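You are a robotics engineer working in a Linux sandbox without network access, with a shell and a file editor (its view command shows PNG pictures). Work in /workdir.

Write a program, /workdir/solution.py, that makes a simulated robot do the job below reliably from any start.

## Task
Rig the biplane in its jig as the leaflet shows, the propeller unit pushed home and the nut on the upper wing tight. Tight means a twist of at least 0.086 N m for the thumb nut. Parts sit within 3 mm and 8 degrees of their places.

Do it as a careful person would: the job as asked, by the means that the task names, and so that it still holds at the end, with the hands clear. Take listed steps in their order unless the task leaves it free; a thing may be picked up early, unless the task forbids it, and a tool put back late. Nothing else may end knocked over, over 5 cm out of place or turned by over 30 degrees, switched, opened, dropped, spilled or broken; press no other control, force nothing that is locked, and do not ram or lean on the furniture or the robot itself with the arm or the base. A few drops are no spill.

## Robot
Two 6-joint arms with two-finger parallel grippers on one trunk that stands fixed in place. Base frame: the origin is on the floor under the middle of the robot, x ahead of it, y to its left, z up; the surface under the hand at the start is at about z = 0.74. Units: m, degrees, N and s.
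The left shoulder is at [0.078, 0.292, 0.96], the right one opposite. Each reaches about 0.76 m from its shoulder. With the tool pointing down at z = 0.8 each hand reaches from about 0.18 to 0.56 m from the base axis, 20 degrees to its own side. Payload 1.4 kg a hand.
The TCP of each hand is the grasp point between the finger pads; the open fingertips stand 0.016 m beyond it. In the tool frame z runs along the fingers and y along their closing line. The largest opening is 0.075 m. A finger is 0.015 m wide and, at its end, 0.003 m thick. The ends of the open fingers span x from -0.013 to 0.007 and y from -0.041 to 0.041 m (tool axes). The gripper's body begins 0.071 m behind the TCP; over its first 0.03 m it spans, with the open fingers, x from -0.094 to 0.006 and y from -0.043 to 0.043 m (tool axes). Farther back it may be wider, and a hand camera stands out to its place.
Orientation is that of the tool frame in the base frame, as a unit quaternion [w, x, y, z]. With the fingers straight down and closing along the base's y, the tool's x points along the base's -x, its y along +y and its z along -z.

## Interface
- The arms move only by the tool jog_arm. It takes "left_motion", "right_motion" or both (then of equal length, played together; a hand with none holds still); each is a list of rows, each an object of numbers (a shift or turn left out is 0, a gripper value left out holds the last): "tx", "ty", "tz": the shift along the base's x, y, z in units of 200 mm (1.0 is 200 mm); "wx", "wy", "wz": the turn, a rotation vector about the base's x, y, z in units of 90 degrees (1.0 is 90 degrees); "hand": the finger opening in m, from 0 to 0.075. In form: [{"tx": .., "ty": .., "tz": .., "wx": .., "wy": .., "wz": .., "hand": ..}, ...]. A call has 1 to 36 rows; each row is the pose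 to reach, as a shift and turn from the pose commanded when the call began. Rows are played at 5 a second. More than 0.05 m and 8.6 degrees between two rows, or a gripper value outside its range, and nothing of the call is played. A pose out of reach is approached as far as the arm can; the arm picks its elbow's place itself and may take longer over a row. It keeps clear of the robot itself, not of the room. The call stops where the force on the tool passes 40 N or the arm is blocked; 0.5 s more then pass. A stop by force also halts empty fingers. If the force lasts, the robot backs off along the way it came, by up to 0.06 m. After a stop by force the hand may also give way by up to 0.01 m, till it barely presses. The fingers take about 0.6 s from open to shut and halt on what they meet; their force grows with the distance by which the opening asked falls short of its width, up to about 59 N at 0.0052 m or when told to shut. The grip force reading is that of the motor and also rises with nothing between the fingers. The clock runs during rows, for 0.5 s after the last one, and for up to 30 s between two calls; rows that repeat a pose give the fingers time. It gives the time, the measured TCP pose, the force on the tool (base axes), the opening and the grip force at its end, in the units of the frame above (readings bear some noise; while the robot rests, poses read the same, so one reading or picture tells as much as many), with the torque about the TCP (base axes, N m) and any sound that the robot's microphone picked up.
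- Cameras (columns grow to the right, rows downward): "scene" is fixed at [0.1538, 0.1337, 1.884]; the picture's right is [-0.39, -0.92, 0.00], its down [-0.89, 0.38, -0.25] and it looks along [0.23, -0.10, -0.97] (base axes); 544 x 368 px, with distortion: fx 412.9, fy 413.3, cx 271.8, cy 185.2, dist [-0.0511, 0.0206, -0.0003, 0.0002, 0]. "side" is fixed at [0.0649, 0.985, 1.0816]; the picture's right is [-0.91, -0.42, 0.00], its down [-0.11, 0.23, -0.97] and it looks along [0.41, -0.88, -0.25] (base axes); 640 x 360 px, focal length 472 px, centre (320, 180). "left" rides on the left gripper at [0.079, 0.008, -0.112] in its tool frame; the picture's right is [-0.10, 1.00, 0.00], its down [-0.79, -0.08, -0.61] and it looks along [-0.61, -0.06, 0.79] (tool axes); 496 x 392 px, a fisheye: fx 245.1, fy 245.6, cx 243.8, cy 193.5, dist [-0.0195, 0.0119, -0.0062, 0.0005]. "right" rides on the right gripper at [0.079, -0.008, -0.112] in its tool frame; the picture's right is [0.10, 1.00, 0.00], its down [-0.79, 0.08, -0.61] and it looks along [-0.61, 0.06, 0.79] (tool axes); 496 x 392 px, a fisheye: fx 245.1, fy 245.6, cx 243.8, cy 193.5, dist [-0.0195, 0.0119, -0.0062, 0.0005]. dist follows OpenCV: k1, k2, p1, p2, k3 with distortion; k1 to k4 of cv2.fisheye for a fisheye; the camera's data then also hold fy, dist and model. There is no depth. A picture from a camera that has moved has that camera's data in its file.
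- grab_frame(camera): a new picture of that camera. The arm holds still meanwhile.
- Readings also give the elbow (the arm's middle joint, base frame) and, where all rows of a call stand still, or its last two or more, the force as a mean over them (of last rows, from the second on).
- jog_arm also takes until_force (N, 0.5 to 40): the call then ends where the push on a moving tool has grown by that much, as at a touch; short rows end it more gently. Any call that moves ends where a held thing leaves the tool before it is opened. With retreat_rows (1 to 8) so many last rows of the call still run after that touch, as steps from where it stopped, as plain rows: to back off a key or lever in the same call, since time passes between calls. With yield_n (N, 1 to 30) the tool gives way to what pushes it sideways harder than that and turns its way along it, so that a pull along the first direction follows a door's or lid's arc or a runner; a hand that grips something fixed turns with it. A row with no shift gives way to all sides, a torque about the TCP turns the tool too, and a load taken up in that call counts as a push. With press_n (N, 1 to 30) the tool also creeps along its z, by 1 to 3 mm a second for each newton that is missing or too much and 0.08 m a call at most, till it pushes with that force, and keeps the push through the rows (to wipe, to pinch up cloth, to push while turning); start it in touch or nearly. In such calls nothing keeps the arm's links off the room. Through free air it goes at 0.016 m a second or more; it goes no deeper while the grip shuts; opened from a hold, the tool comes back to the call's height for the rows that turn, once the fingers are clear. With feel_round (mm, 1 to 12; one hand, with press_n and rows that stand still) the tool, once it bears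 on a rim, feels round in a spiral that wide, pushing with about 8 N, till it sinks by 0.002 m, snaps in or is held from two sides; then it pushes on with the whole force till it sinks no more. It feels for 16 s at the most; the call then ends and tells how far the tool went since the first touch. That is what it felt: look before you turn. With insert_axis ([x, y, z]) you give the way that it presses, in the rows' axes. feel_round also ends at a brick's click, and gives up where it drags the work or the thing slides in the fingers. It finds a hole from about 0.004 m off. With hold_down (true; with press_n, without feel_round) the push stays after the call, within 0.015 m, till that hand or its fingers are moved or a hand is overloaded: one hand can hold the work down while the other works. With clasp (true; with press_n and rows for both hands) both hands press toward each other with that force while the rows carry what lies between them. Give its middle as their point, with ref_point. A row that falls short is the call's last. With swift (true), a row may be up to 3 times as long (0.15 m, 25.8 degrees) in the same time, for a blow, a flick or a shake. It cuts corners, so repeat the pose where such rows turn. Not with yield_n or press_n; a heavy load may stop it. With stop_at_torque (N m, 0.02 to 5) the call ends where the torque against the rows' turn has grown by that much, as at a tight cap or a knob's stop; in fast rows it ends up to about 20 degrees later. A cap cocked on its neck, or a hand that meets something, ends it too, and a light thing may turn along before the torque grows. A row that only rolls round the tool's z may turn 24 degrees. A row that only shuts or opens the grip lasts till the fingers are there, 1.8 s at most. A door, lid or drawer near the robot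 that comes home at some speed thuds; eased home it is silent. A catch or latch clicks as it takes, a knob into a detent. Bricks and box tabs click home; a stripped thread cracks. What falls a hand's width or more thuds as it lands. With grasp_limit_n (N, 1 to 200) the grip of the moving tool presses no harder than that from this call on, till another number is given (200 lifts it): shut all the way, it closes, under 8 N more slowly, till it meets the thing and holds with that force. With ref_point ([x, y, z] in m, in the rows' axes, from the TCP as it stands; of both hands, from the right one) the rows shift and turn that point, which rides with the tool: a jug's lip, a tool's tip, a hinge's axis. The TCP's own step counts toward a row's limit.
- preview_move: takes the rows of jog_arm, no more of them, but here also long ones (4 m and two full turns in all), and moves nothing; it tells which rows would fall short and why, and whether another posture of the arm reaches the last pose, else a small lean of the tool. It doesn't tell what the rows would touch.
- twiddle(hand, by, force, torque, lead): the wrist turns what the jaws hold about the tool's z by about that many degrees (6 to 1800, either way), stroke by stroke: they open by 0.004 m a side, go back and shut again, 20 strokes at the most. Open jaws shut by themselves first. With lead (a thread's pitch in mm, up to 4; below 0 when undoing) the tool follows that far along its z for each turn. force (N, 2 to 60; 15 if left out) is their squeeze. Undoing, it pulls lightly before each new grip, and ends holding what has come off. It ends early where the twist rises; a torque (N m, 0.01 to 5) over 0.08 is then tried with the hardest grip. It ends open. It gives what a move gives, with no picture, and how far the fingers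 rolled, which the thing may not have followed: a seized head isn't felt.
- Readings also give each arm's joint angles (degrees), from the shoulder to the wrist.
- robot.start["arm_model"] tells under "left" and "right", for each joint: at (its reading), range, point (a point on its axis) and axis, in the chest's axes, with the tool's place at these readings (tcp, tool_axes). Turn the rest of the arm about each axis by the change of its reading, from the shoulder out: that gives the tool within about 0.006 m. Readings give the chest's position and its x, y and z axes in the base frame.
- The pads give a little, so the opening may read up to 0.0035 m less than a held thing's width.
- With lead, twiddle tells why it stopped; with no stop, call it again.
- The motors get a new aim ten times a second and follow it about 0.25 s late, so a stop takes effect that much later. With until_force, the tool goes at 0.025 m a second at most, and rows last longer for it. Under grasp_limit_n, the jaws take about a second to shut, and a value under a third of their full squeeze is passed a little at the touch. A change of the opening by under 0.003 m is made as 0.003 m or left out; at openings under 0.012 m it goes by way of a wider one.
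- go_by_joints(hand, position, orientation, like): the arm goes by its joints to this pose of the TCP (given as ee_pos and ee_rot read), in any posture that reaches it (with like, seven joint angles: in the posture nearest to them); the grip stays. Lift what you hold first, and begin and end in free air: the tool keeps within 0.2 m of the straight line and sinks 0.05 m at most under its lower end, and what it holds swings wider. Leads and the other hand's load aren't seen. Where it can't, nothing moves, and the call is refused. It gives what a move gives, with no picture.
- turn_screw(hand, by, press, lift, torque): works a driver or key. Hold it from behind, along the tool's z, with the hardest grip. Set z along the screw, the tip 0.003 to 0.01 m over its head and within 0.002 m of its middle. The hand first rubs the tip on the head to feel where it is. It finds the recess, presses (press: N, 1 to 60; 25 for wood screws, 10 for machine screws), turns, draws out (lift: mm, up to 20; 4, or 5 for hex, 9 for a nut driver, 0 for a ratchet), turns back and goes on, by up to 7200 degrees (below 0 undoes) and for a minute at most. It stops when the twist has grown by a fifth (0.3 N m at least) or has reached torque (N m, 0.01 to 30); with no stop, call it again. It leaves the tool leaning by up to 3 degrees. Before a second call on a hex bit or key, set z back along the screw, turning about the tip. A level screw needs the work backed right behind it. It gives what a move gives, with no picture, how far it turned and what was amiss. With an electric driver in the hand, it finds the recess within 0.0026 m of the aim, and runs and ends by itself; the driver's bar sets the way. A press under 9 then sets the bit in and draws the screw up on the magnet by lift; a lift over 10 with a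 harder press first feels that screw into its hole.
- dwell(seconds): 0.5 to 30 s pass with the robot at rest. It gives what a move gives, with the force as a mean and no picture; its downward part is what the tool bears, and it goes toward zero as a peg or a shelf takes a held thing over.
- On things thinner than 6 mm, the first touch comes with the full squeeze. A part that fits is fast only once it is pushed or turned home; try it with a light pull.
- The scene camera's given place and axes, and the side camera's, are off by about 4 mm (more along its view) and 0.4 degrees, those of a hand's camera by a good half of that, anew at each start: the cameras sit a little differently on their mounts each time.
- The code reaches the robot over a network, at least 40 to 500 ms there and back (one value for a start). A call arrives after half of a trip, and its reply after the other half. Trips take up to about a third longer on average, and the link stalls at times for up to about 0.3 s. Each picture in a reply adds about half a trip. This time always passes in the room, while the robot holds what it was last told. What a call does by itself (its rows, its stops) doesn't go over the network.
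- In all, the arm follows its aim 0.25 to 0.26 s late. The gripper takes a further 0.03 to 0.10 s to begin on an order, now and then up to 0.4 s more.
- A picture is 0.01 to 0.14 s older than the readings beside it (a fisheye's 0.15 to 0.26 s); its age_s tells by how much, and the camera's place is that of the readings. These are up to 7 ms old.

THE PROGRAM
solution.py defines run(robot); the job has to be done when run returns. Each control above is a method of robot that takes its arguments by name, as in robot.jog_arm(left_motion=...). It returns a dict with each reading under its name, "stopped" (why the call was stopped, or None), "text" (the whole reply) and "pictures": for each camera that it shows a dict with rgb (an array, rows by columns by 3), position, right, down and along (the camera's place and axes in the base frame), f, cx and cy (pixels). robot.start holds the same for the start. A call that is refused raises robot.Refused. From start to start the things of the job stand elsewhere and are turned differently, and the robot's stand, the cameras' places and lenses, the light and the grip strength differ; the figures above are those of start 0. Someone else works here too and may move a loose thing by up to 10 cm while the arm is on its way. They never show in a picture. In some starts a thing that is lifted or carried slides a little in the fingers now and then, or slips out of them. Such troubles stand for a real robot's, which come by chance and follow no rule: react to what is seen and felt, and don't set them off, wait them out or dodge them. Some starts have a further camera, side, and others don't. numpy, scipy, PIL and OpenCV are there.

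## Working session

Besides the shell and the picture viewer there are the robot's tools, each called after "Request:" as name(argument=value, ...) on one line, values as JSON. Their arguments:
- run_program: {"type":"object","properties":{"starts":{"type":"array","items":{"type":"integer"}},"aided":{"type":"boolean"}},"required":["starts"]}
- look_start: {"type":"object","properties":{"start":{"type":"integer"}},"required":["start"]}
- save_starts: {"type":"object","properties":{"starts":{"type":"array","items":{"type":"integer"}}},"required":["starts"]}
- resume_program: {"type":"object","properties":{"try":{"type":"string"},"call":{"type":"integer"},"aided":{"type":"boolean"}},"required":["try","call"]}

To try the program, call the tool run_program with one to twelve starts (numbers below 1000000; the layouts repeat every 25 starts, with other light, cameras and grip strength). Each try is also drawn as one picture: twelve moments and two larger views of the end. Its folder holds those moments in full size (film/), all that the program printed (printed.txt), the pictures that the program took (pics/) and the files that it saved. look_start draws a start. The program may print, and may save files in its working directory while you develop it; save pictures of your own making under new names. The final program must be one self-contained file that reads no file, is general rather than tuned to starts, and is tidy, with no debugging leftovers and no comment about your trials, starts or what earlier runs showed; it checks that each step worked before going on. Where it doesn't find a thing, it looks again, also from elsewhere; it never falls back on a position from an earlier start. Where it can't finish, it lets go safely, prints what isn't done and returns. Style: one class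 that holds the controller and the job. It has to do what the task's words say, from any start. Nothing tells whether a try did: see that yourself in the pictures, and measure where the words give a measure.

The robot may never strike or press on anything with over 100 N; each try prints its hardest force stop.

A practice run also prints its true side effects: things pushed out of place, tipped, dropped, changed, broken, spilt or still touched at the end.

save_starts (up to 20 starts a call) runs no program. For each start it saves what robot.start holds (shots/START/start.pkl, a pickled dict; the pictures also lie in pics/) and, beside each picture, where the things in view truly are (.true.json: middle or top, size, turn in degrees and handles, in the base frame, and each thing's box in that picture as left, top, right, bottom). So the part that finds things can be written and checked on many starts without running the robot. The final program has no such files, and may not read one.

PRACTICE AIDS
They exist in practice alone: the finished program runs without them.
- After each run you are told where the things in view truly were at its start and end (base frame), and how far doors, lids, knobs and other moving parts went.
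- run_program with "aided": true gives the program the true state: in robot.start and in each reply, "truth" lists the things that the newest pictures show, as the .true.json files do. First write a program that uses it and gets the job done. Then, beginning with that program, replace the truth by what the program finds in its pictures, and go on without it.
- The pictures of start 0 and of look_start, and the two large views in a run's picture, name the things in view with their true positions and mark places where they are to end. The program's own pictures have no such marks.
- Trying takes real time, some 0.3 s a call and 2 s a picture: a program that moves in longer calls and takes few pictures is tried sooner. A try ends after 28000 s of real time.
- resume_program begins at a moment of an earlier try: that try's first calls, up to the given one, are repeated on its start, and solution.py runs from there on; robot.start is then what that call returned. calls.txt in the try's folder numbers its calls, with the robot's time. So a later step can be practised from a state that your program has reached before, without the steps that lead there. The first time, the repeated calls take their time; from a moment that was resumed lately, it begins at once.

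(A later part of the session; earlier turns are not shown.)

```bash
cd /workdir; cat src/d_kit.py; cat src/g_hold.py
```

```text
# --------------------------------------------------------------------- kit

# Where the things are laid out, in mm from the jig, and how loosely (mm, degrees).
FIXTURES = dict(
    jig=(jig, (0, 0, 0), 8, 1), bench=(bench, (0, 0, 0), 8, 1), rack=(rack, (-70, 305, 0), 8, 1), stand=(stand, (13, -215, 0), 8, 1),
    tray=(tray, (72, -365, 0), 8, 1), leaflet=(leaflet, (245, -20, 0), 25, 3))


def site(centre, spread, yaw, width, slant=0, cost=0, count=2, roll=0):
    """Where a part can be gripped (mm), how the closing line is turned from y and how far it may slant about y (degrees)."""
    return centre, spread, yaw, count, width, slant, cost, roll


def part(model, paint, ups, sites, symmetry=(Z, 1, False), slack=0, holder=None, home=None):
    """A part: the ways it lies, its grips, its symmetry (axis, count, whether it flips), the tilt that it shrugs off, its holder."""
    return Bag(model=model, paint=paint, ups=ups, sites=sites, symmetry=symmetry, slack=slack, holder=holder, home=home)


def seat(on, at, depth, keys, way=-Z, slack=0, play=0.35, rest=0.8, gate=None, seesaw=()):
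    """A part's seat: on what and where it is, how deep the way in goes, the points that have to meet their mates, the tilt
    that it bears, how well they have to be lined up, how far short of home it should be and has to be when it is let go (mm)
    and, if a push there tips the plane, the pivot and two corners of each patch where that can be stopped."""
    return Bag(on=on, at=np.array(at) * MM, depth=depth * MM, keys=np.array(keys) * MM, way=way, slack=slack, play=play * MM,
               rest=rest * MM, gate=(gate or depth - 2) * MM, seesaw=np.array(seesaw) * MM)


WING_SITES = [site((0, 0, 2), (0, 85, 0), 90, 52, 12)] * 3 + [site((0, 0, 3.3), (0, 85, 0), 90, 52, cost=1)]
STRUT_SITES = [site((0, 0, 47), (3, 0, 8), 0, 3)] * 2 + [site((0, 0, 32), (2, 0, 8), 0, 3, cost=0.5), site((0, 0, 10), (2, 0, 4), 0, 3),
                                                          site((0, 0, 33), (0, 3, 6), 90, 12, cost=3)]
PARTS = {
    "lower wing": part(lower_wing, "red", [Z, -Z], WING_SITES, holder="rack", home=(0, 0, 14.8)),
    "fuselage": part(fuselage, "blue", [(-0.203, 0, 0.979), Z, (0, 0.94, 0.3), (0, -0.94, 0.3)],
                     [site((-5, 0, 18), (40, 0, 6), 0, 26)] * 3 + [site((97, 0, 18), (22, 0, 3), 0, 15.6, cost=2)], slack=12),
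    "tailplane": part(tailplane, "red", [Z, -Z], [site((0, 0, 1.5), (0, 16, 0), 90, 38, 10), site((0, 0, 3.3), (0, 14, 0), 90, 38, cost=1)] * 2
                      + [site((3, i * 38, 1.5), (6, 8, 0), 0, 3, roll=k * 90) for i in BOTH for k in BOTH],
                      holder="rack", home=(162, 0, 14.8)),
    "fin": part(fin, "cream", [Y, -Y], [site((4, 0, 35), (7, 0, 9), 0, 3)] * 2
                + [site((0, 0, 10), (2, 0, 5), 0, 3), site((5, 0, 27), (0, 3, 5), 90, 28.5, 13, 3)],
                holder="tray", home=(0, -36, 5)),
    "propeller": part(propeller, "orange", [Z, -Z], [site((-10, 0, 1), (4, 0, 5), 0, 22)], (X, 2, False), 12),
    "pylon": part(pylon, "birch", [Z, Y, X], [site((0, 0, 11), (10, 0, 7), 0, 12), site((0, 0, 11), (0, 3, 7), 90, 34, cost=1),
                                              site((0, 0, 11), (8, 2, 0), 0, 22, cost=1, roll=90)], (Z, 2, True), 14),
    "left strut": part(strut, "walnut", [Y], STRUT_SITES, (Z, 2, False), holder="tray", home=(0, 36, 5)),
    "right strut": part(strut, "walnut", [Y], STRUT_SITES, (Z, 2, False), holder="tray", home=(0, 0, 5)),
    "upper wing": part(upper_wing, "cream", [Z, -Z], WING_SITES, holder="rack", home=(82, 0, 14.8)),
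    "nut": part(nut, "yellow", [Z, Y, -Z], [site((0, 0, 8.2), (0, 0, 3), 0, 19.6, count=120)] * 3 + [site((0, 0, 6.4), (2, 2, 0), 0, 12.8, 0, 1, 120, 90)],
                (Z, 120, False), 25),
}
TAIL_SEESAW = [(80, 0, 10), (-48, -3, 28), (38, 3, 28)]
WING_SEESAW = np.array([(-2, 60, 0), (-16, -70, 4), (16, -25, 4), (-42, -6, 32), (-30, 6, 32), (26, -6, 32), (38, 6, 32),
                        (-20.5, 112, 0), (-20, 128, 0), (-18, 131, 0), (14, 132.5, 0)])
SEATS = {
    "lower wing": seat("jig", (0, 0, 44.8), 7.8, [(-12, -55, 0), (-12, 55, 0)]),
    "fuselage": seat("lower wing", (0, 0, 4), 5, [(-26, 0, -5), (60, 0, 5)]),
    "tailplane": seat("fuselage", (116, 0, 24), 4.2, [(-13, 0, 0), (13, 0, 0)], slack=3, seesaw=TAIL_SEESAW),
    "fin": seat("fuselage", (116, 0, 14.7), 12.3, [(-6, 0, 0), (6, 0, 0)], gate=7, seesaw=TAIL_SEESAW),
    "propeller": seat("fuselage", (-57.9, 0, 13), 14, [(14, -6, 0), (14, 6, 0)], X, play=0.4, rest=4.5, gate=9),
    "pylon": seat("fuselage", (-4, 0, 28), 35, [(-9, 0, 0), (9, 0, 0)]),
    "left strut": seat("lower wing", (-2, 96, 0), 11, [(-7, 0, 0), (7, 0, 0)], seesaw=WING_SEESAW),
    "right strut": seat("lower wing", (-2, -96, 0), 11, [(-7, 0, 0), (7, 0, 0)], seesaw=WING_SEESAW * (1, -1, 1)),
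    "upper wing": seat("fuselage", (-4, 0, 50), 13, [(-9, 0, 0), (9, 0, 0), (0, -60, 0), (0, 60, 0)]),
    "nut": seat("fuselage", (-13, 0, 58.8), 4.2, [(0, 0, 0)]),
}
# The two parts that carry all others, and the parts that are locked in by a later one.
PLANE = ("lower wing", "fuselage")
LOCKS = {"fuselage": "upper wing", "tailplane": "fin", "pylon": "upper wing", "left strut": "upper wing", "right strut": "upper wing", "upper wing": "nut"}
TABLE, OPEN, SQUEEZE, PASS, TRIES = 0.74, 0.075, 30, 2, 3
SPINNER, PAD = -34 * MM * X, 8 * MM * Z
# The nut's seat is where its thread takes; from there it is turned down onto the wing.
THREAD, NUT_GRIP, NUT_OPENING, STROKE = 4.8 * MM, 5.8 * MM * Z, 0.032, 110 * DEG
PARKED = np.array([25, -25, 30, 80, 0, 0]) * DEG
DRIFT = np.array([0.08, 0.08, 0.1, 0.2, 0.2, 0.2]) * DEG


def mismatch(seen, expected):
    """How badly tones seen fit tones expected, allowing for light and shade."""
    miss = seen - expected
    return (norm(chroma(miss)) / (0.13 + 0.22 * norm(chroma(expected))))**2 + (miss.mean(-1) / 0.55)**2



    # ---- fine moves

    def slide(self, hand, goal, pace=0.3):
        """Takes the tool to a pose in a straight line."""
        start = self.where(hand + " tool")
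        way = difference(goal, start)
        shares = np.linspace(0, 1, int(norm(way[:3]) / 0.01) + 2)[1:]
        path = self.reach(hand, shifted(np.tile(start, (len(shares), 1, 1)), shares[:, None] * way))
        return self.glide(hand, np.clip(path, JOINT_LOW, JOINT_HIGH), pace)

    def nudge(self, hand, step):
        """Moves joints a little, each by a short pulse beyond its friction, and learns how strong that has to be."""
        arm, ways = self.arms[hand], np.sign(step)
        before, side = arm.q, ((ways > 0).astype(int), np.arange(6))
        self.send(hand, [before + ways * arm.pulses[side] + step / PULSE_GAIN, before + step + arm.bias])
        moved = (arm.q - before) * ways
        change = 0.4 * (np.abs(step) - moved) / PULSE_GAIN + 0.15 * DEG * (moved < 0.04 * DEG)
        arm.pulses[side] = np.clip(arm.pulses[side] + np.abs(ways) * change, 0.5 * PULSE, 1.7 * PULSE)
        self.learn_creep(hand, (arm.q - before) * (step == 0))

    def correct(self, hand, goal, weights, tolerance, joints=range(6)):
        """Nudges the joints that promise most, unless the tool is at a pose already.  The weights rate a motion about the origin."""
        arm, frames = self.arms[hand], self.frames(hand)
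        miss = weights @ lever(-frames[6, :3, 3]) @ difference(goal, frames[6])
        if norm(miss) < tolerance:
            return True
        slopes, choices = weights @ screws(frames), []
        sizes = (slopes**2).sum(0)
        for used in np.array(list(itertools.product(*((0, 1) if j in joints else (0,) for j in range(6))))[1:]):
            part = slopes * used
            step = np.linalg.solve(part.T @ part + np.diag(0.03 * sizes + 1e-7), part.T @ miss)
            choices.append((norm(miss - slopes @ step)**2 + sizes @ (used * SCATTER**2 + 0.03 * step**2), step))
        step = min(choices, key=lambda choice: choice[0])[1]
        if np.abs(step).max() > 0.9 * DEG or step[1]:
            self.glide(hand, [arm.q + step], 0.3)
        else:
            self.nudge(hand, step)
        return False

    def settle(self, hand, goal, tolerance):
        """Takes the tool to a pose in a straight line and corrects what is left."""
        self.slide(hand, goal)
        weights = np.diag([1, 1, 1, 0.03, 0.03, 0.03]) @ lever(goal[:3, 3])
        return any(self.correct(hand, goal, weights, tolerance) for _ in range(5))

    # ---- choosing grips

    def grips(self, name, u):
        """Ways to hold a part, made from numbers between -1 and 1: the tool's poses in the part's frame, and what speaks against them."""
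        sites = PARTS[name].sites
        centre, spread, yaw, count, width, slant, cost, roll = (np.array(column, float)[pick(u[:, 0], len(sites))] for column in zip(*sites))
        centre, depth, tilt = (centre + u[:, 1:4] * spread) * MM, 4.5 + 8.5 * u[:, 4], u[:, 5] * slant
        aligned = turned(Z, (yaw + 360 * pick(u[:, 6], count) / count) * DEG) @ turned(X, roll * DEG) @ turned(Y, np.pi * (1 + u[:, 7]))
        turn, axis = turned(Y, tilt * DEG) @ aligned, aligned[:, :3, 1]
        tool = pose(centre) @ turn @ pose(np.c_[2 - 0.15 * depth + 3 * u[:, 8], 0 * depth, -depth] * MM)
        tip = depth + np.abs((turn[:, :3, 2] * axis).sum(1)) * width / 2
        cost = cost + 0.5 * (u[:, 1:4]**2 * (spread > 0)).sum(1) + (tilt / 9)**2 + (np.maximum(tip - 7, 0) / 4)**2 + 0.5 * u[:, 8]**2
        return Bag(tool=tool, centre=centre, axis=axis, width=width * MM, cost=np.where(tip < 13.5, cost, np.inf))

    def graspable(self, name, grips):
        """Which grips touch their part with the pads alone, with the jaws shut on it or open, and don't reach far over a sheet."""
        drawn = apply(grips.tool @ pose(-0.027 * Z), self.pieces[0].shape.skin * (X + Z))
        good = (grips.width > 5 * MM) | ~touches(self.shapes[name], drawn, 0).any(1)
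        for piece in self.pieces:
            margin = 0.3 * piece.shape.spacing
            for extra in (margin + 0.8 * MM, 0.009)[:1 + abs(piece.jaw)] if piece.link == 6 else ():
                places = grips.tool[good] @ pose(np.multiply.outer(piece.jaw * (grips.width[good] / 2 + extra), Y))
                good[good] = ~touches(self.shapes[name], apply(places, piece.shape.skin), margin).any(1)
        return good

    def may_do(self, tools, widths, hands, terrain):
        """A quick test of poses of the tool: which are in reach of their hands and keep the gripper's corners off the terrain."""
        good = tools[:, 2, 2] < 0.3
        for piece in (piece for piece in self.pieces if piece.link == 6):
            corners = piece.shape.corners + np.multiply.outer(piece.jaw * (widths[good, None] / 2 + 0.008), Y)
            points = corners @ tools[good, :3, :3].swapaxes(1, 2) + tools[good, None, :3, 3]
            good[good] = (points[..., 2] > height_at(terrain, points) - 0.5 * MM).all(1)
        for h, hand in enumerate(HANDS):
            k = good & (hands == h)
            good[k] = joint_room(self.reach(hand, tools[k])) > 0
        return good

    def rate(self, hand, tools, widths, end):
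        """What speaks against having the tool at these poses at one end of a carry; 100 or more where it can't be done."""
        q, backed, risen = (self.reach(hand, t) for t in (tools, tools @ pose(-0.03 * Z), pose(end.rise) @ tools))
        room = np.minimum(leeway(q), leeway(risen))
        cost = end.care * (np.clip(9 - room / DEG, 0, 9) / 3)**2 + 1.5 * (1 + tools[:, 2, 2]) + 3
        free = np.minimum(room, joint_room(backed)) > 0
        free[free] = self.fits(hand, q[free], end.terrain, -6 * MM, widths[free], False)
        cost += 10 * ~free
        for extra in (0, 0.016):
            widths = np.minimum(widths + extra, OPEN)
            free[free] = self.fits(hand, q[free], end.terrain, 1 * MM, widths[free], False, 0.5 * MM)
        free[free] = self.fits(hand, backed[free], end.terrain, 2.5 * MM, widths[free], False)
        cost += 100 * ~free
        for margin, floor in ((3 * MM, 1.7 * MM), (6 * MM, 3 * MM)):
            free[free] = self.fits(hand, q[free], end.terrain, margin, widths[free], False, floor)
            cost -= 1.5 * free
        return cost

    def carries(self, name, **ends):
        """Searches hands and grips that suit the start of a carry, its end or both, at any of their poses.  Gives all found, the best first."""
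        shape, (axis, count, flips) = self.shapes[name], PARTS[name].symmetry
        pairs, idle = max([len(side.places) for side in ends.values()] + [1]), np.array([load in (None, name) for load in self.held()])
        u, found = self.rng.uniform(-1, 1, (25000, 19)), None
        for spread in (0.3, 0.2, 0.15, 0.1, 0.06, 0):
            c = self.grips(name, u)
            c.u, c.hand, c.pair, c.twin = u, pick(u[:, 9], 2), pick(u[:, 10], pairs), turned(axis, 2 * np.pi * pick(u[:, 11], count) / count)
            if flips:
                flipped = turned(X, np.pi * pick(u[:, 12], 2) * (abs(self.where(name)[2, 2]) < 0.9))
                c.twin = pose(shape.middle) @ c.twin @ flipped @ pose(-shape.middle)
            c.start, c.end = np.tile(self.where(name), (len(u), 1, 1)), self.seat_of(name) @ c.twin
            c = subset(c, np.isfinite(c.cost) & idle[c.hand])
            for key, side in ends.items():
                places = side.places[c.pair % len(side.places)] @ (c.twin if key == "end" else np.eye(4))
                tilt = c.u[:, 16:19] if key == "end" else c.u[:, 13:16]
                askew = shifted(places @ pose(c.centre), np.c_[0 * tilt, tilt**3 * side.slack * DEG]) @ pose(-c.centre)
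                if key == "end":
                    askew[:, 2, 3] += apply(places, shape.corners)[..., 2].min(1) - apply(askew, shape.corners)[..., 2].min(1)
                vars(c)[key], c.cost = askew, c.cost + 3 * (tilt**6).sum(1) * (side.slack > 0)
                c = subset(c, self.may_do(askew @ c.tool, c.width, c.hand, side.terrain))
            c = subset(c, slice(3000 if found is None and len(ends) < 2 else 1000))
            c = subset(c, self.graspable(name, c))
            for (h, hand), (key, side) in itertools.product(enumerate(HANDS), ends.items()):
                k = c.hand == h
                c.cost[k] += self.rate(hand, vars(c)[key][k] @ c.tool[k], c.width[k], side)
            found = c if found is None else joined(c, found)
            found = subset(found, np.argsort(found.cost))
            if (found.cost < 2).sum() > 15 * np.sqrt(pairs):
                break
            u = self.rng.uniform(-1, 1, (6000 if (found.cost < 100).any() else 50000, 19))
            if len(found.cost):
                elite = found.u[np.argsort(found.cost + self.rng.uniform(0, 20 * spread, len(found.cost)))[:80]]
                mutants = np.clip(self.rng.choice(elite, 5000) + spread * self.rng.normal(size=(5000, 19)) * self.rng.random((5000, 1)) * 1.5, -1, 1)
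                u[:5000] = np.where(self.rng.random(mutants.shape) < 0.05 + 0.5 * (np.arange(19) == 10), u[:5000], mutants)
< truncated lines 217-449 >
... a force."""
        arm = self.arms[hand]
        start, levers, lead = arm.q, self.levers(hand, point, -Z), arm.band[1]
        while levers @ (arm.q - start) < drop and start[1] + lead - arm.q[1] < arm.band[1] + 0.8 * DEG + force * levers[1] / STIFFNESS[1]:
            if not self.send(hand, [start + arm.bias + np.eye(6)[1] * (lead + step * DEG) for step in (0.1, 0.2, 0.3, 0.3)]):
                break
            lead += 0.3 * DEG
            log("  swing lead %.2f" % (lead / DEG), (arm.q - start) / DEG, "sunk %.2f" % (levers @ (arm.q - start) / MM))

    def push(self, hand, point, force, shake=0):
        """Pushes at a point with a force, while the turret and the wrist tremble if asked to, and keeps pushing."""
        arm, levers = self.arms[hand], self.levers(hand, point, unit(force))
        goal = arm.q + arm.bias + norm(force) * levers / STIFFNESS + np.eye(6)[1] * arm.band * -unit(force)[2]
        beats = np.sign(np.sin(np.outer(np.arange(24) + 0.5, [np.pi, 0, 0, np.pi / 2, np.pi, np.pi / 3])))
        trembles = shake * beats * PULSE * np.minimum(np.linspace(0.8, 2.5, 24), 1.3)[:, None]
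        self.send(hand, list(np.linspace(arm.command, goal, 5)[1:]) + list(goal + trembles)[:24 * (shake > 0)] + [goal])

    def stops(self, name):
        """Poses of shut fingers, in the frame of what bears a seat, that keep the plane from tipping under a push there:
        just over a side that would rise or just under an edge that would sink."""
        n, seat = 40000, SEATS[name]
        pivot, patches = seat.seesaw[0], self.rng.choice(seat.seesaw[1:].reshape(-1, 2, 3), n)
        spots, outward = self.rng.uniform(patches[:, 0], patches[:, 1]), unit((seat.at - pivot) * (X + Y))
        ratios = (seat.at - pivot) @ outward / ((pivot - spots) @ outward)
        under, (headings, rolls), share = ratios < 0, self.rng.uniform(-np.pi, np.pi, (2, n)), self.rng.random(n)
        leans = np.where(under, 60 + 22 * share, 78 * np.sqrt(share)) * DEG
        rolls = np.where(under, 0.15 * rolls + 0.85 * np.sign(rolls) * np.pi / 2, rolls)
        tools = turned(Z, headings) @ turned(Y, np.pi - leans) @ turned(Z, rolls)
        tips = apply(tools, FINGERTIP)
        tools[:, :3, 3] = spots - np.where(under[:, None], tips.mean(1), tips[np.arange(n), tips[..., 2].argmin(1)]) + 1.3 * MM * Z
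        backs = apply(tools[under], FINGER_BACKS)
        covered = touches(self.shapes[seat.on], backs * (X + Y) + 1 * MM * Z, 0)
        tools[under, 2, 3] -= np.where(covered, backs[..., 2], -1).max(1) + 1.6 * MM
        away = np.where(under[:, None], -unit(tools[:, :3, 2] * (X + Y)), Z)
        return Bag(tool=tools, spot=spots, ratio=np.abs(ratios), away=away, room=np.where(under, 0.019, 0.003))

    def guard(self, hand, name):
        """Keeps the plane from tipping when a part is pushed in, with the hand's camera on the seat.  Gives the shift that ends this."""
        stops, on, other, terrain = self.stops(name), SEATS[name].on, OTHER[hand], self.terrain()

        def tools(k, lifts):
            return self.where(on) @ pose(lifts[k, None] * stops.away[k]) @ stops.tool[k]

        q, near, far = (self.reach(hand, tools(slice(None), lifts)) for lifts in (0 * stops.room, stops.room, stops.room + 0.012))
        k = np.flatnonzero(np.minimum(joint_room(q), joint_room(far)) > 5 * DEG)
        k = k[self.fits(hand, near[k], terrain, 5 * MM, 0, floor=2 * MM)]
        candidates = k[self.fits(hand, q[k], self.terrain(*PLANE), 5 * MM, 0)]
        for gap in (0.018, 0.012, 0.007):
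            k = candidates
            for postures, other_q in ((q, None), (far, None), (q, self.reach(other, self.aim(other, 0)))):
                k = k[self.apart(hand, postures[k], gap, other_q, 0)]
            if len(k) > 8:
                break
        twists = screws(self.frames(hand, q[k]))
        levers = twists[:, 2] + np.cross(twists[:, 3:].swapaxes(1, 2), apply(self.where(on), stops.spot[k])[:, None])[..., 2]
        gives = stops.ratio[k] * (1.3 * MM + 2.5 * stops.ratio[k] * (levers**2 / STIFFNESS).sum(1))
        firm = np.argsort(gives * self.rng.uniform(1, 2.5, len(k)))[:40]
        costs = self.doubts_from(hand, q[k[firm]], self.mouth(name), [name], on) + 0.15 * gives[firm]
        log("guard", len(k), gap, np.sort(costs)[:3] / MM, gives[firm][np.argsort(costs)][:3] / MM)
        best = next((i for i in k[firm][np.argsort(costs)][:4] if self.travel(hand, far[i], 0)), None)
        if best is None:
            return None
        for lifts, tolerance in ((stops.room + 0.005, 2.5 * MM), (0 * stops.room, 1.2 * MM)):
            self.look(hand)
            self.settle(hand, tools(best, lifts), tolerance)
        log("guarding at", stops.spot[best] / MM, "way", stops.tool[best, :3, 2], mmdeg(difference(self.where(hand + " tool"), tools(best, lifts))))
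        return self.where(on)[:3, :3] @ stops.away[best] * (stops.room[best] + 0.012)

    def press(self, name, spot, force):
        """Pushes a part home at a spot of it, with the tips or the back of shut fingers.  Gives whether they could get there."""
        n, terrain, way = 9000, self.terrain(), SEATS[name].way
        faces, leans = self.rng.integers(len(FINGER_FACES), size=n), np.c_[self.rng.uniform(-1, 1, (n, 2)), np.zeros(n)]
        touches, limits = np.array([upright(normal) @ pose(np.multiply(place, -MM)) for place, normal, _ in FINGER_FACES]), np.array([face[2] for face in FINGER_FACES])
        tools = (pose(spot) @ inverse(upright(way)) @ pose(turn=leans * limits[faces, None] * DEG)
                 @ turned(Z, self.rng.uniform(-np.pi, np.pi, n)) @ touches[faces])
        for hand in (hand for hand in self.nearer(self.middle(name)) if not self.arms[hand].load):
            q, near, far = (self.reach(hand, self.where(name) @ pose(-back * way) @ tools) for back in (0, 0.007, 0.018))
            k = np.flatnonzero(np.minimum(joint_room(q), joint_room(far)) > 6 * DEG)
            k = k[self.fits(hand, near[k], terrain, 2 * MM, 0) & self.fits(hand, far[k], terrain, 7 * MM, 0)]
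            k = k[np.argsort(norm(leans[k]) + 1.5 * (faces[k] > 0))][:4]
            best = next((i for i in k if self.clear(hand) and self.travel(hand, far[i], 0)), None)
            if best is None:
                continue
            log("press", hand, faces[best], leans[best], q[best] / DEG)
            for back in (0.012, 0.003):
                self.look(hand)
                self.settle(hand, self.where(name) @ pose(-back * way) @ tools[best], 0.4 * MM + 0.15 * back)
            self.slide(hand, self.seat_of(name) @ pose(1 * MM * way) @ tools[best])
            point, heading = apply(self.where(name), spot), self.seat_of(name)[:3, :3] @ unit(way - 0.1 * Z)
            self.push(hand, point, min(force, 0.03 / (self.levers(hand, point, heading)**2 / STIFFNESS).sum()) * heading)
            self.relax(hand)
            self.slide(hand, self.seat_of(name) @ pose(-0.018 * way) @ tools[best])
            self.put(name, self.seat_of(name), six(1.5, 2))
            return True
        return False

    def lift(self, hand, shift=0.025 * Z):
        self.slide(hand, pose(shift) @ self.where(hand + " tool"))

    def way_out(self, name):
        """The shift that gets a part clear: out of its seat if it is in there, else upward."""
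        seat = SEATS[name]
        if norm(np.cross(self.gaps(name), seat.way)).max() < 6 * MM and abs(self.height(name)) < seat.depth + 1 * MM:
            return -self.seat_of(name)[:3, :3] @ seat.way * (seat.depth - self.height(name) + 0.012)
        return 0.025 * Z

    # ---- fitting

    def aim(self, hand, lift):
        """The pose of the tool that has the part which it holds so far before its seat, as that was while at rest."""
        arm = self.arms[hand]
        return self.tool_for(hand, self.where("jig") @ arm.grip.seat @ pose(-lift * SEATS[arm.load].way) @ arm.grip.end)

    def note_seat(self, hand):
        self.arms[hand].grip.seat = inverse(self.where("jig")) @ self.seat_of(self.arms[hand].load)

    def mouth(self, name):
        seat = SEATS[name]
        return apply(self.seat_of(name), seat.keys.mean(0) - seat.depth * seat.way)

    def gaps(self, name):
        """How far each of a part's key points is from its place, in the seat's axes."""
        return apply(inverse(self.seat_of(name)) @ self.where(name), SEATS[name].keys) - SEATS[name].keys

    def height(self, name):
        return -self.gaps(name).mean(0) @ SEATS[name].way

    def is_within(self, name, height, aside=2 * MM):
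        """Whether a part is in line with its seat and at most so far short of it."""
        gaps, way = self.gaps(name), SEATS[name].way
        return norm(np.cross(gaps, way)).max() < aside and -2 * MM < self.height(name) < height

    def is_home(self, name, slack=1 * MM):
        """Whether a part is as far in its seat as it goes when let go, give or take a slack."""
        seat, tilt = SEATS[name], norm(self.seat_of(name)[:3, 2] - self.where(name)[:3, 2])
        if name == "nut":
            return norm(self.gaps(name)[0, :2]) < 1 * MM + slack and self.height(name) < seat.rest + slack and tilt < 12 * DEG
        if name == "propeller":
            return self.is_within(name, seat.gate, 2 * MM + slack) and tilt < 12 * DEG
        return self.is_within(name, seat.rest + slack) and (-self.gaps(name) @ seat.way).max() < seat.rest + 1.4 * slack and tilt < 6.5 * DEG

    def is_level(self, slack=1 * MM):
        """Whether the plane rests in its jig."""
        return all(self.is_home(name, slack) for name in itertools.takewhile(self.fitted.__contains__, PLANE))

    def look_twice(self, hand):
        return [self.look(hand), self.look(OTHER[hand])]

    def entry(self, hand):
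        """How the tool moves about the origin when the part in it goes one unit toward its seat by the fewest joints."""
        name, twists = self.arms[hand].load, screws(self.frames(hand))
        way, moves = self.seat_of(name)[:3, :3] @ SEATS[name].way, lever(self.mouth(name)) @ twists
        if SEATS[name].way[2]:
            return twists[:, 1] / (way @ moves[:3, 1])
        return twists[:, [0, 3]] @ np.linalg.solve(moves[:2, [0, 3]], way[:2])

    def line_up(self, hand, tolerance):
        """Nudges a part, under both cameras, to where its entry leads into its seat's mouth."""
        name = self.arms[hand].load
        seat = SEATS[name]
        for attempt in range(24):
            shots = self.look_twice(hand)
            if not self.is_level() or self.belie(shots, name) or self.belie(shots, seat.on) or self.doubt(name, seat.on) > 3 * MM:
                self.show(name, "ABORT level %d belied %d %d" % (self.is_level(), self.belie(shots, name), self.belie(shots, seat.on)))
                return False
            self.note_seat(hand)
            way, keys = self.seat_of(name)[:3, :3] @ seat.way, apply(self.where(name), seat.keys)
            moves, entry, tool = np.array([lever(key)[:3] for key in keys]), self.entry(hand), self.where(hand + " tool")
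            aside = np.vstack((np.eye(3) - np.outer(way, way)) @ moves) / np.sqrt(len(keys))
            weights = np.vstack([aside, 0.012 * np.eye(6)[3:]]) @ (np.eye(6) - np.outer(entry, way @ moves.mean(0)))
            goal, hover = self.aim(hand, seat.depth), self.height(name) - seat.depth
            self.show(name, "miss %.2f" % (norm(weights @ lever(-tool[:3, 3]) @ difference(goal, tool)) / MM))
            if seat.way[2] and 7.5 * MM < hover < 17 * MM:
                before = self.arms[hand].q
                self.swing(hand, self.mouth(name), hover - 6.5 * MM, 0)
                self.relax(hand)
                self.learn_creep(hand, (self.arms[hand].q - before) * np.eye(6)[2])
            elif not 1 * MM < hover < 7.5 * MM:
                self.slide(hand, shifted(goal, lever(goal[:3, 3]) @ entry * -MM * (10 if seat.way[2] and hover > 5 * MM else 4.5)))
            elif self.correct(hand, goal, weights, tolerance * (1 + attempt / 12), (0, 2, 3, 4, 5)):
                return True
        return False

    def watch(self, hand, name):
        """Brings a hand's camera to where it sees a part meet its seat."""
        return any(self.view(hand, self.mouth(name), [name], reference=SEATS[name].on, distances=(far, far + 0.1)) for far in (0.12, 0.22, 0.32))

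    def edge_on(self, hand, height):
        """Nudges the part in a hand along its entry till it is only so far short of its seat."""
        name = self.arms[hand].load
        weights = np.diag([1, 1, 0, 0, 0, 0]) @ lever(self.mouth(name))
        for _ in range(int((self.height(name) - height) / (1.5 * MM)) + 2):
            if self.height(name) > height:
                self.correct(hand, self.aim(hand, max(self.height(name) - 2 * MM, height - 0.5 * MM)), weights, 0, (0, 3))
                self.show(name, "edging")

    def work_in(self, hand, force):
        """Shakes the part in a hand while pushing it toward its seat."""
        name = self.arms[hand].load
        self.push(hand, apply(self.where(name), SEATS[name].keys.mean(0)), force * self.seat_of(name)[:3, :3] @ SEATS[name].way, 1)
        self.relax(hand)
        self.look_twice(hand)
        self.show(name, "shaken")

    def move_in(self, hand, goal):
        self.slide(hand, goal)
        self.look_twice(hand)
        self.show(self.arms[hand].load, "lowered")

    def ease(self, hand, slack):
        """Lets the plane come back if the part in a hand has tipped it by more than a slack.  Gives whether it is level."""
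        if not self.is_level(slack):
            self.move_in(hand, self.aim(hand, max(self.height(self.arms[hand].load), 0)))
        return self.is_level(slack)

    def insert(self, hand):
        """Takes the part in a hand into its seat.  Gives whether it is in far enough to be let go."""
        name = self.arms[hand].load
        seat = SEATS[name]
        inside = seat.depth - 2 * MM
        for attempt in range(6):
            if attempt:
                self.slide(hand, self.aim(hand, seat.depth + 0.007))
            if not self.line_up(hand, seat.play):
                continue
            if seat.way[2]:
                self.swing(hand, self.mouth(name), self.height(name) - inside + 0.5 * MM, 1)
            else:
                self.edge_on(hand, inside - 0.5 * MM)
            self.relax(hand)
            self.look_twice(hand)
            self.show(name, "swung")
            if not self.is_within(name, inside):
                self.work_in(hand, 1.5)
            if self.is_within(name, inside):
                break
        else:
            return False
        self.checkpoint("entered " + name)
        for force in (0, 2, 0, 3, 0, 3, 0):
            if self.is_within(name, seat.rest) or not self.ease(hand, 3.5 * MM):
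                break
            if force:
                self.work_in(hand, force)
            elif self.is_level():
                self.move_in(hand, pose(-0.7 * MM * Z) @ self.aim(hand, 0))
        self.ease(hand, 1 * MM)
        return self.is_within(name, seat.gate, 3 * MM)
```

```bash
cd /workdir; sed -n 134,372p src/g_hold.py
```

```text
                elite = found.u[np.argsort(found.cost + self.rng.uniform(0, 20 * spread, len(found.cost)))[:80]]
                mutants = np.clip(self.rng.choice(elite, 5000) + spread * self.rng.normal(size=(5000, 19)) * self.rng.random((5000, 1)) * 1.5, -1, 1)
                u[:5000] = np.where(self.rng.random(mutants.shape) < 0.05 + 0.5 * (np.arange(19) == 10), u[:5000], mutants)
        return subset(found, found.cost < 100)

    def varied(self, grips, count):
        """Some of the better grips of each hand, unlike each other."""
        cells = np.c_[grips.hand, grips.tool[:, :3, 2] / 0.2, grips.tool[:, :3, 0], grips.tool[:, :3, 3] / 0.008]
        grips = subset(grips, np.unique(np.rint(cells), axis=0, return_index=True)[1])
        order = np.argsort(grips.cost + self.rng.uniform(0, 3, len(grips.cost)))
        return subset(grips, np.concatenate([order[grips.hand[order] == h][:count] for h in (0, 1)]))

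    def passes(self, givers, takers):
        """What speaks against passing a part from each of some grips to each of some others, mostly how near the grippers come."""
        def skins(grips):
            return np.concatenate([apply(grips.tool @ pose(np.multiply.outer(piece.jaw * (grips.width / 2 + extra), Y)), piece.shape.skin[::2])
                                   for piece in self.pieces if piece.link == 6 for extra in (0, 0.008)[:1 + abs(piece.jaw)]], 1)

        facing = -givers.tool[:, :3, 2] @ takers.tool[:, :3, 2].T
        gaps, others = 0.02 * ((givers.hand[:, None] != takers.hand) & (-0.3 < facing) & (facing < 0.72)), skins(takers)
        for row, points in zip(gaps, skins(givers)):
            tree = cKDTree(points)
            for some in (slice(None, None, 12), slice(None)):
                k = row > 0.008
                row[k] = np.minimum(tree.query(others[k, some], distance_upper_bound=0.02)[0], 0.02).min(1)
        return np.where(gaps > 0.008, PASS + ((0.02 - gaps) / 0.006)**2 + 5 * np.maximum(facing - 0.4, 0), np.inf)

    def meeting(self, carry):
        """A posture in which one hand can offer its part to the other for some grip, if there is one."""
        n, terrain, taker = 12000, self.terrain(), HANDS[carry.hand]
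        giver, turns = OTHER[taker], Rotation.from_quat(self.rng.normal(size=(n, 4))).as_rotvec()
        places = self.where("jig") @ pose(self.rng.uniform((-0.11, -0.24, 0.1), (0.06, 0.24, 0.26), (n, 3)), turns)
        q = [self.reach(hand, tools @ pose(-back * Z))
             for hand, tools in ((giver, self.tool_for(giver, places)), (taker, places @ carry.tool)) for back in (0, 0.03)]
        room = np.min([leeway(postures) for postures in q], 0)
        costs = (np.maximum(20 - room / DEG, 0) / 4)**2 + 10 * places[:, 2, 3] + 20 * height_at(terrain, places[:, :3, 3], 0.03)
        k = np.flatnonzero(room > 6 * DEG)
        k = k[np.argsort(costs[k])][:80]
        k = k[self.fits(giver, q[0][k], terrain, 0.02) & self.fits(giver, q[1][k], terrain, 0.02) & self.fits(taker, q[3][k], terrain, 0.02)]
        return next((q[0][i] for i in k[:8] if self.apart(taker, q[3][[i]], 0.012, q[0][i], min(carry.width + 0.016, OPEN))[0]), None)

    def relay(self, name, start, end):
        """Plans to pass a part from hand to hand, once or twice, till the grip suits its seat.  Gives the next step, if any."""
        lasts, middles = self.varied(self.carries(name, end=end), 50), self.varied(self.carries(name), 200)
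        middles.cost += (self.passes(middles, lasts) + lasts.cost).min(1, initial=np.inf)
        onward, giver = joined(lasts, middles), self.holder(name)
        if not giver:
            firsts = self.varied(self.carries(name, start=start), 60)
            totals = firsts.cost + (self.passes(firsts, onward) + onward.cost).min(1, initial=np.inf)
            return [Bag(**vars(subset(firsts, i)), total=totals[i], goal="hand") for i in np.argsort(totals)[:1] if totals[i] < 100]
        held = Bag(hand=np.array([HANDS.index(giver)]), width=np.array([self.arms[giver].width]), tool=self.tool_for(giver, pose())[None])
        totals = self.passes(held, onward)[0] + onward.cost
        for i in np.argsort(totals)[:min((totals < 100).sum(), 60)]:
            carry = Bag(**vars(subset(onward, i)), total=totals[i], goal="seat" if i < len(lasts.cost) else "hand")
            carry.meeting = self.meeting(carry)
            if carry.meeting is not None:
                return [carry]
        return []

    def stopovers(self, name, terrain):
        """Places where a part can wait for another grip: upright or, if it isn't upright now, also on its sides."""
        part = PARTS[name]
        sides = [up for up in part.ups if np.dot(up, part.ups[0]) < 0.5 and self.where(name)[2, :3] @ part.ups[0] < 0.5]
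        return np.concatenate([self.spots(name, terrain, up)[:60 // (1 + len(sides))] for up in part.ups[:1] + sides])

    def spots(self, name, terrain, up):
        """Free places on the bench or the rack where a part can lie with some side up."""
        n, shape, standing = 4000, self.shapes[name], upright(up)
        points = apply(standing, shape.skin)
        feet = points[points[:, 2] < points[:, 2].min() + 1.5 * MM]
        spots = self.rng.uniform((-0.14, -0.45, 0), (0.2, 0.3, 0), (n, 3)) - points[:, 2].min() * Z
        places = self.where("jig") @ pose(spots, self.rng.uniform(-np.pi, np.pi, (n, 1)) * Z)
        soles, level = apply(places, feet), self.where("bench")[2, 3]
        around = np.stack([height_at(terrain, soles + 0.007 * step) for step in (X, -X, Y, -Y)], -1) - level
        on_bench = apply(inverse(self.where("bench")), soles)[..., 0].min(1) > self.shapes["bench"].corners[:, 0].min() + 0.014
        good = on_bench & (np.ptp(around, axis=2).max(1) < 1.5 * MM) & (around.min((1, 2)) > -2 * MM) & (around.max((1, 2)) < 6.5 * MM)
        places, lift = places[good], around[good].max((1, 2))
        places[:, 2, 3] += lift
        body = apply(places, points)
        clear = (np.maximum(body[..., 2] - 2 * MM, (level + lift + 1.5 * MM)[:, None]) > height_at(terrain, body, 0.014)).all(1)
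        places = (places[clear] @ standing)[:60]
        if PARTS[name].holder == "rack":
            spots = self.rng.uniform((0, -8, 14.8), (170, 8, 14.8), (200, 3)) * MM
            racked = self.where("rack") @ pose(spots, self.rng.normal(size=(200, 1)) * 5 * DEG * Z)
            body = apply(racked, shape.skin)
            places = np.concatenate([racked[(height_at(terrain, body, 0.01) < body[..., 2] + 1.5 * MM).all(1)][:30], places[:10]])
        return places

    def seat_of(self, name):
        on = SEATS[name].on
        return (self.where(on) if on in self.fitted + ["jig"] else self.seat_of(on)) @ pose(SEATS[name].at)

    def in_the_way(self, name, of):
        """Whether a part lies where another is to go."""
        points, there = apply(self.where(name), self.shapes[name].skin), apply(self.seat_of(of), self.shapes[of].skin)
        gaps, nearest = cKDTree(there[:, :2]).query(points[:, :2])
        return ((gaps < 0.03) & (points[:, 2] > there[nearest, 2] - 0.022)).any()

    def plan(self, name, early=False):
        """Chooses a carry that takes a part to its seat or else to a spot or a hand from where that can be done.

        Early, it reckons with the parts that are to be fitted before this one."""
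        part, seat, goal = PARTS[name], SEATS[name], self.seat_of(name)
        first = [other for other in list(PARTS)[:list(PARTS).index(name)] if other not in self.fitted and early]
        seated = [(self.shapes[other], self.seat_of(other)) for other in first]
        now, later = self.terrain(name), self.terrain(name, *first, extra=seated)

        def end(places, terrain, slack=part.slack, rise=0.025 * Z, care=0.4):
            return Bag(places=places.reshape(-1, 4, 4), terrain=terrain, slack=slack, rise=rise, care=care)

        last, choices = end(goal, later, seat.slack, -goal[:3, :3] @ seat.way * (seat.depth + 0.012), 1), []
        if not self.holder(name) and not any(self.in_the_way(name, other) for other in first):
            direct = self.carries(name, start=end(self.where(name), later), end=last)
            choices += [Bag(**vars(subset(direct, 0)), total=direct.cost[0], goal="seat")] if len(direct.cost) else []
        if choices and choices[0].total < 6:
            return choices[0]
        if part.holder:
            choices += self.relay(name, end(self.where(name), now), last)
        elif not self.holder(name) and len(spots := self.stopovers(name, self.terrain(name, extra=seated))):
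            onward = 40 + 3 * norm(rotvec(spots @ inverse(goal)))
            ups = self.carries(name, start=end(spots, later), end=last)
            np.minimum.at(onward, ups.pair, ups.cost)
            for good in (np.flatnonzero(onward < onward.min() + 4), np.arange(len(spots))):
                downs = self.carries(name, start=end(self.where(name), now), end=end(spots[good], now))
                if len(downs.cost):
                    totals = 0.6 * downs.cost + onward[good[downs.pair]] + 2
                    choices.append(Bag(**vars(subset(downs, totals.argmin())), total=totals.min(), goal="spot"))
                    break
        return min(choices, key=lambda choice: choice.total, default=None)

    # ---- holding

    def take(self, name, carry):
        """Grips a part and lifts it, or takes it from the other hand.  Gives whether it is in the hand."""
        hand, giver, way_out = HANDS[carry.hand], self.holder(name), self.way_out(name)
        arm, grip, opening = self.arms[hand], inverse(self.where(name)) @ carry.start @ carry.tool, min(carry.width + 0.016, OPEN)
        if not self.clear(giver or hand) or giver and not self.travel(giver, carry.meeting):
            return False
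        if giver:
            self.look(giver)
        if not self.travel(hand, self.reach(hand, self.where(name) @ grip @ pose(-0.03 * Z)), opening):
            return False
        for back, tolerance in ((0.016, 2 * MM), (0, 1.2 * MM)):
            seen, goal = self.sees(self.look(hand), name), self.where(name) @ grip @ pose(-back * Z)
            if not seen or not self.settle(hand, goal, tolerance) and norm(difference(goal, self.where(hand + " tool"))[:3]) > 3 * tolerance:
                self.withdraw(hand)
                return False
        self.look(hand)
        if giver:
            self.arms[giver].load = None
        self.send(hand, [arm.command] * 7, 0, grasp_limit_n=SQUEEZE)
        if not max(carry.width - 0.006, 0.0003) < arm.width < carry.width + 0.004:
            if giver:
                self.arms[giver].load = name
            self.withdraw(hand, opening)
            self.loosen(name, six(3, 5))
            return False
        tool = self.where(hand + " tool")
        held = inverse(tool) @ self.where(name)
        centre, askew = apply(held, carry.centre), np.cross(held[:3, :3] @ carry.axis, carry.tool[:3, :3].T @ carry.axis)
        end = inverse(self.where("jig") if carry.goal == "spot" else self.seat_of(name)) @ carry.end @ inverse(carry.twin)
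        arm.load, arm.grip = name, Bag(width=arm.width, open=opening, end=end, tries=TRIES * (carry.goal == "seat"))
        self.put(name, tool @ pose(centre * (X + Z), askew) @ pose(-centre) @ held @ inverse(carry.twin), six(1, 2), hand + " tool")
        if giver:
            self.withdraw(giver, self.arms[giver].grip.open)
            self.look(giver)
        else:
            self.lift(hand, way_out)
        self.look(hand)
        return True

    def withdraw(self, hand, opening=None):
        """Opens the jaws, if asked to, and draws the hand back along its fingers."""
        if opening:
            self.send(hand, [self.arms[hand].q + self.arms[hand].bias] * 3, opening)
        self.slide(hand, self.where(hand + " tool") @ pose(-0.03 * Z))

    def tool_for(self, hand, place):
        """The pose of the tool that has the part which it holds at a pose."""
        return place @ inverse(self.where(self.arms[hand].load)) @ self.where(hand + " tool")

    def let_go(self, hand, sigmas):
        """Opens the jaws and draws back from the part, which may settle by so much."""
        arm = self.arms[hand]
        name, arm.load = arm.load, None
        self.put(name, self.where(name), sigmas)
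        self.withdraw(hand, arm.grip.open)

    def put_down(self, hand):
        """Stands the part in a hand on the spot that was planned for it.  Gives whether it could get there."""
        name, place = self.arms[hand].load, self.where("jig") @ self.arms[hand].grip.end
        if not self.allows(hand, place) or not self.travel(hand, self.reach(hand, pose(0.025 * Z) @ self.tool_for(hand, place))):
            return False
        self.look(hand)
        self.settle(hand, self.tool_for(hand, pose(0.5 * MM * Z) @ place), 1.5 * MM)
        self.let_go(hand, six(2, 2 + PARTS[name].slack / 3))
        self.look(hand)
        self.unsure.add(name)
        return True

    def allows(self, hand, places, margin=0):
        """Whether a hand, as it now holds its part, can bring it to one pose or to each of many and let go there."""
        arm, tools = self.arms[hand], self.tool_for(hand, places).reshape(-1, 4, 4)
        good = joint_room(self.reach(hand, pose(0.02 * Z) @ tools)) > 0
        good[good] = self.fits(hand, self.reach(hand, tools[good]), self.terrain(), margin - 1 * MM, arm.width + 0.008, False, margin - 1 * MM)
        return good

    def set_aside(self, hand):
        """Lays the part in a hand on a free spot, as nearly level as its grip allows."""
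        n, name = 3000, self.arms[hand].load
        shape, terrain = self.shapes[name], self.terrain()
        self.clear(hand)
        for up in sorted(PARTS[name].ups, key=lambda up: -self.where(name)[2, :3] @ up):
            spots = self.spots(name, terrain, up)
            if not len(spots):
                continue
            spots, tilts = self.rng.choice(spots, n), unit(self.rng.normal(size=(n, 3)) * (X + Y)) * np.linspace(0, 1.15, n)[:, None]**2
            places = shifted(spots @ pose(shape.middle), np.c_[0 * tilts, tilts]) @ pose(-shape.middle)
            places[:, 2, 3] += apply(spots, shape.corners)[..., 2].min(1) - apply(places, shape.corners)[..., 2].min(1)
            for place in places[self.allows(hand, places, 2.5 * MM)][:4]:
                self.arms[hand].grip.end = inverse(self.where("jig")) @ place
                if self.put_down(hand):
                    return
        raise RuntimeError(f"there is no room to put the {name} down")

    # ---- pushing

    def levers(self, hand, point, way):
        """How far a point that rides with a hand goes some way with each joint."""
        return way @ (lever(point) @ screws(self.frames(hand)))[:3]

    def relax(self, hand):
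        self.send(hand, [self.arms[hand].q + self.arms[hand].bias])

    def swing(self, hand, point, drop, force):
        """Lowers a point by the shoulder alone till it has sunk so far or is met with a force."""
        arm = self.arms[hand]
        start, levers, lead = arm.q, self.levers(hand, point, -Z), arm.band[1]
        while levers @ (arm.q - start) < drop and start[1] + lead - arm.q[1] < arm.band[1] + 0.8 * DEG + force * levers[1] / STIFFNESS[1]:
```

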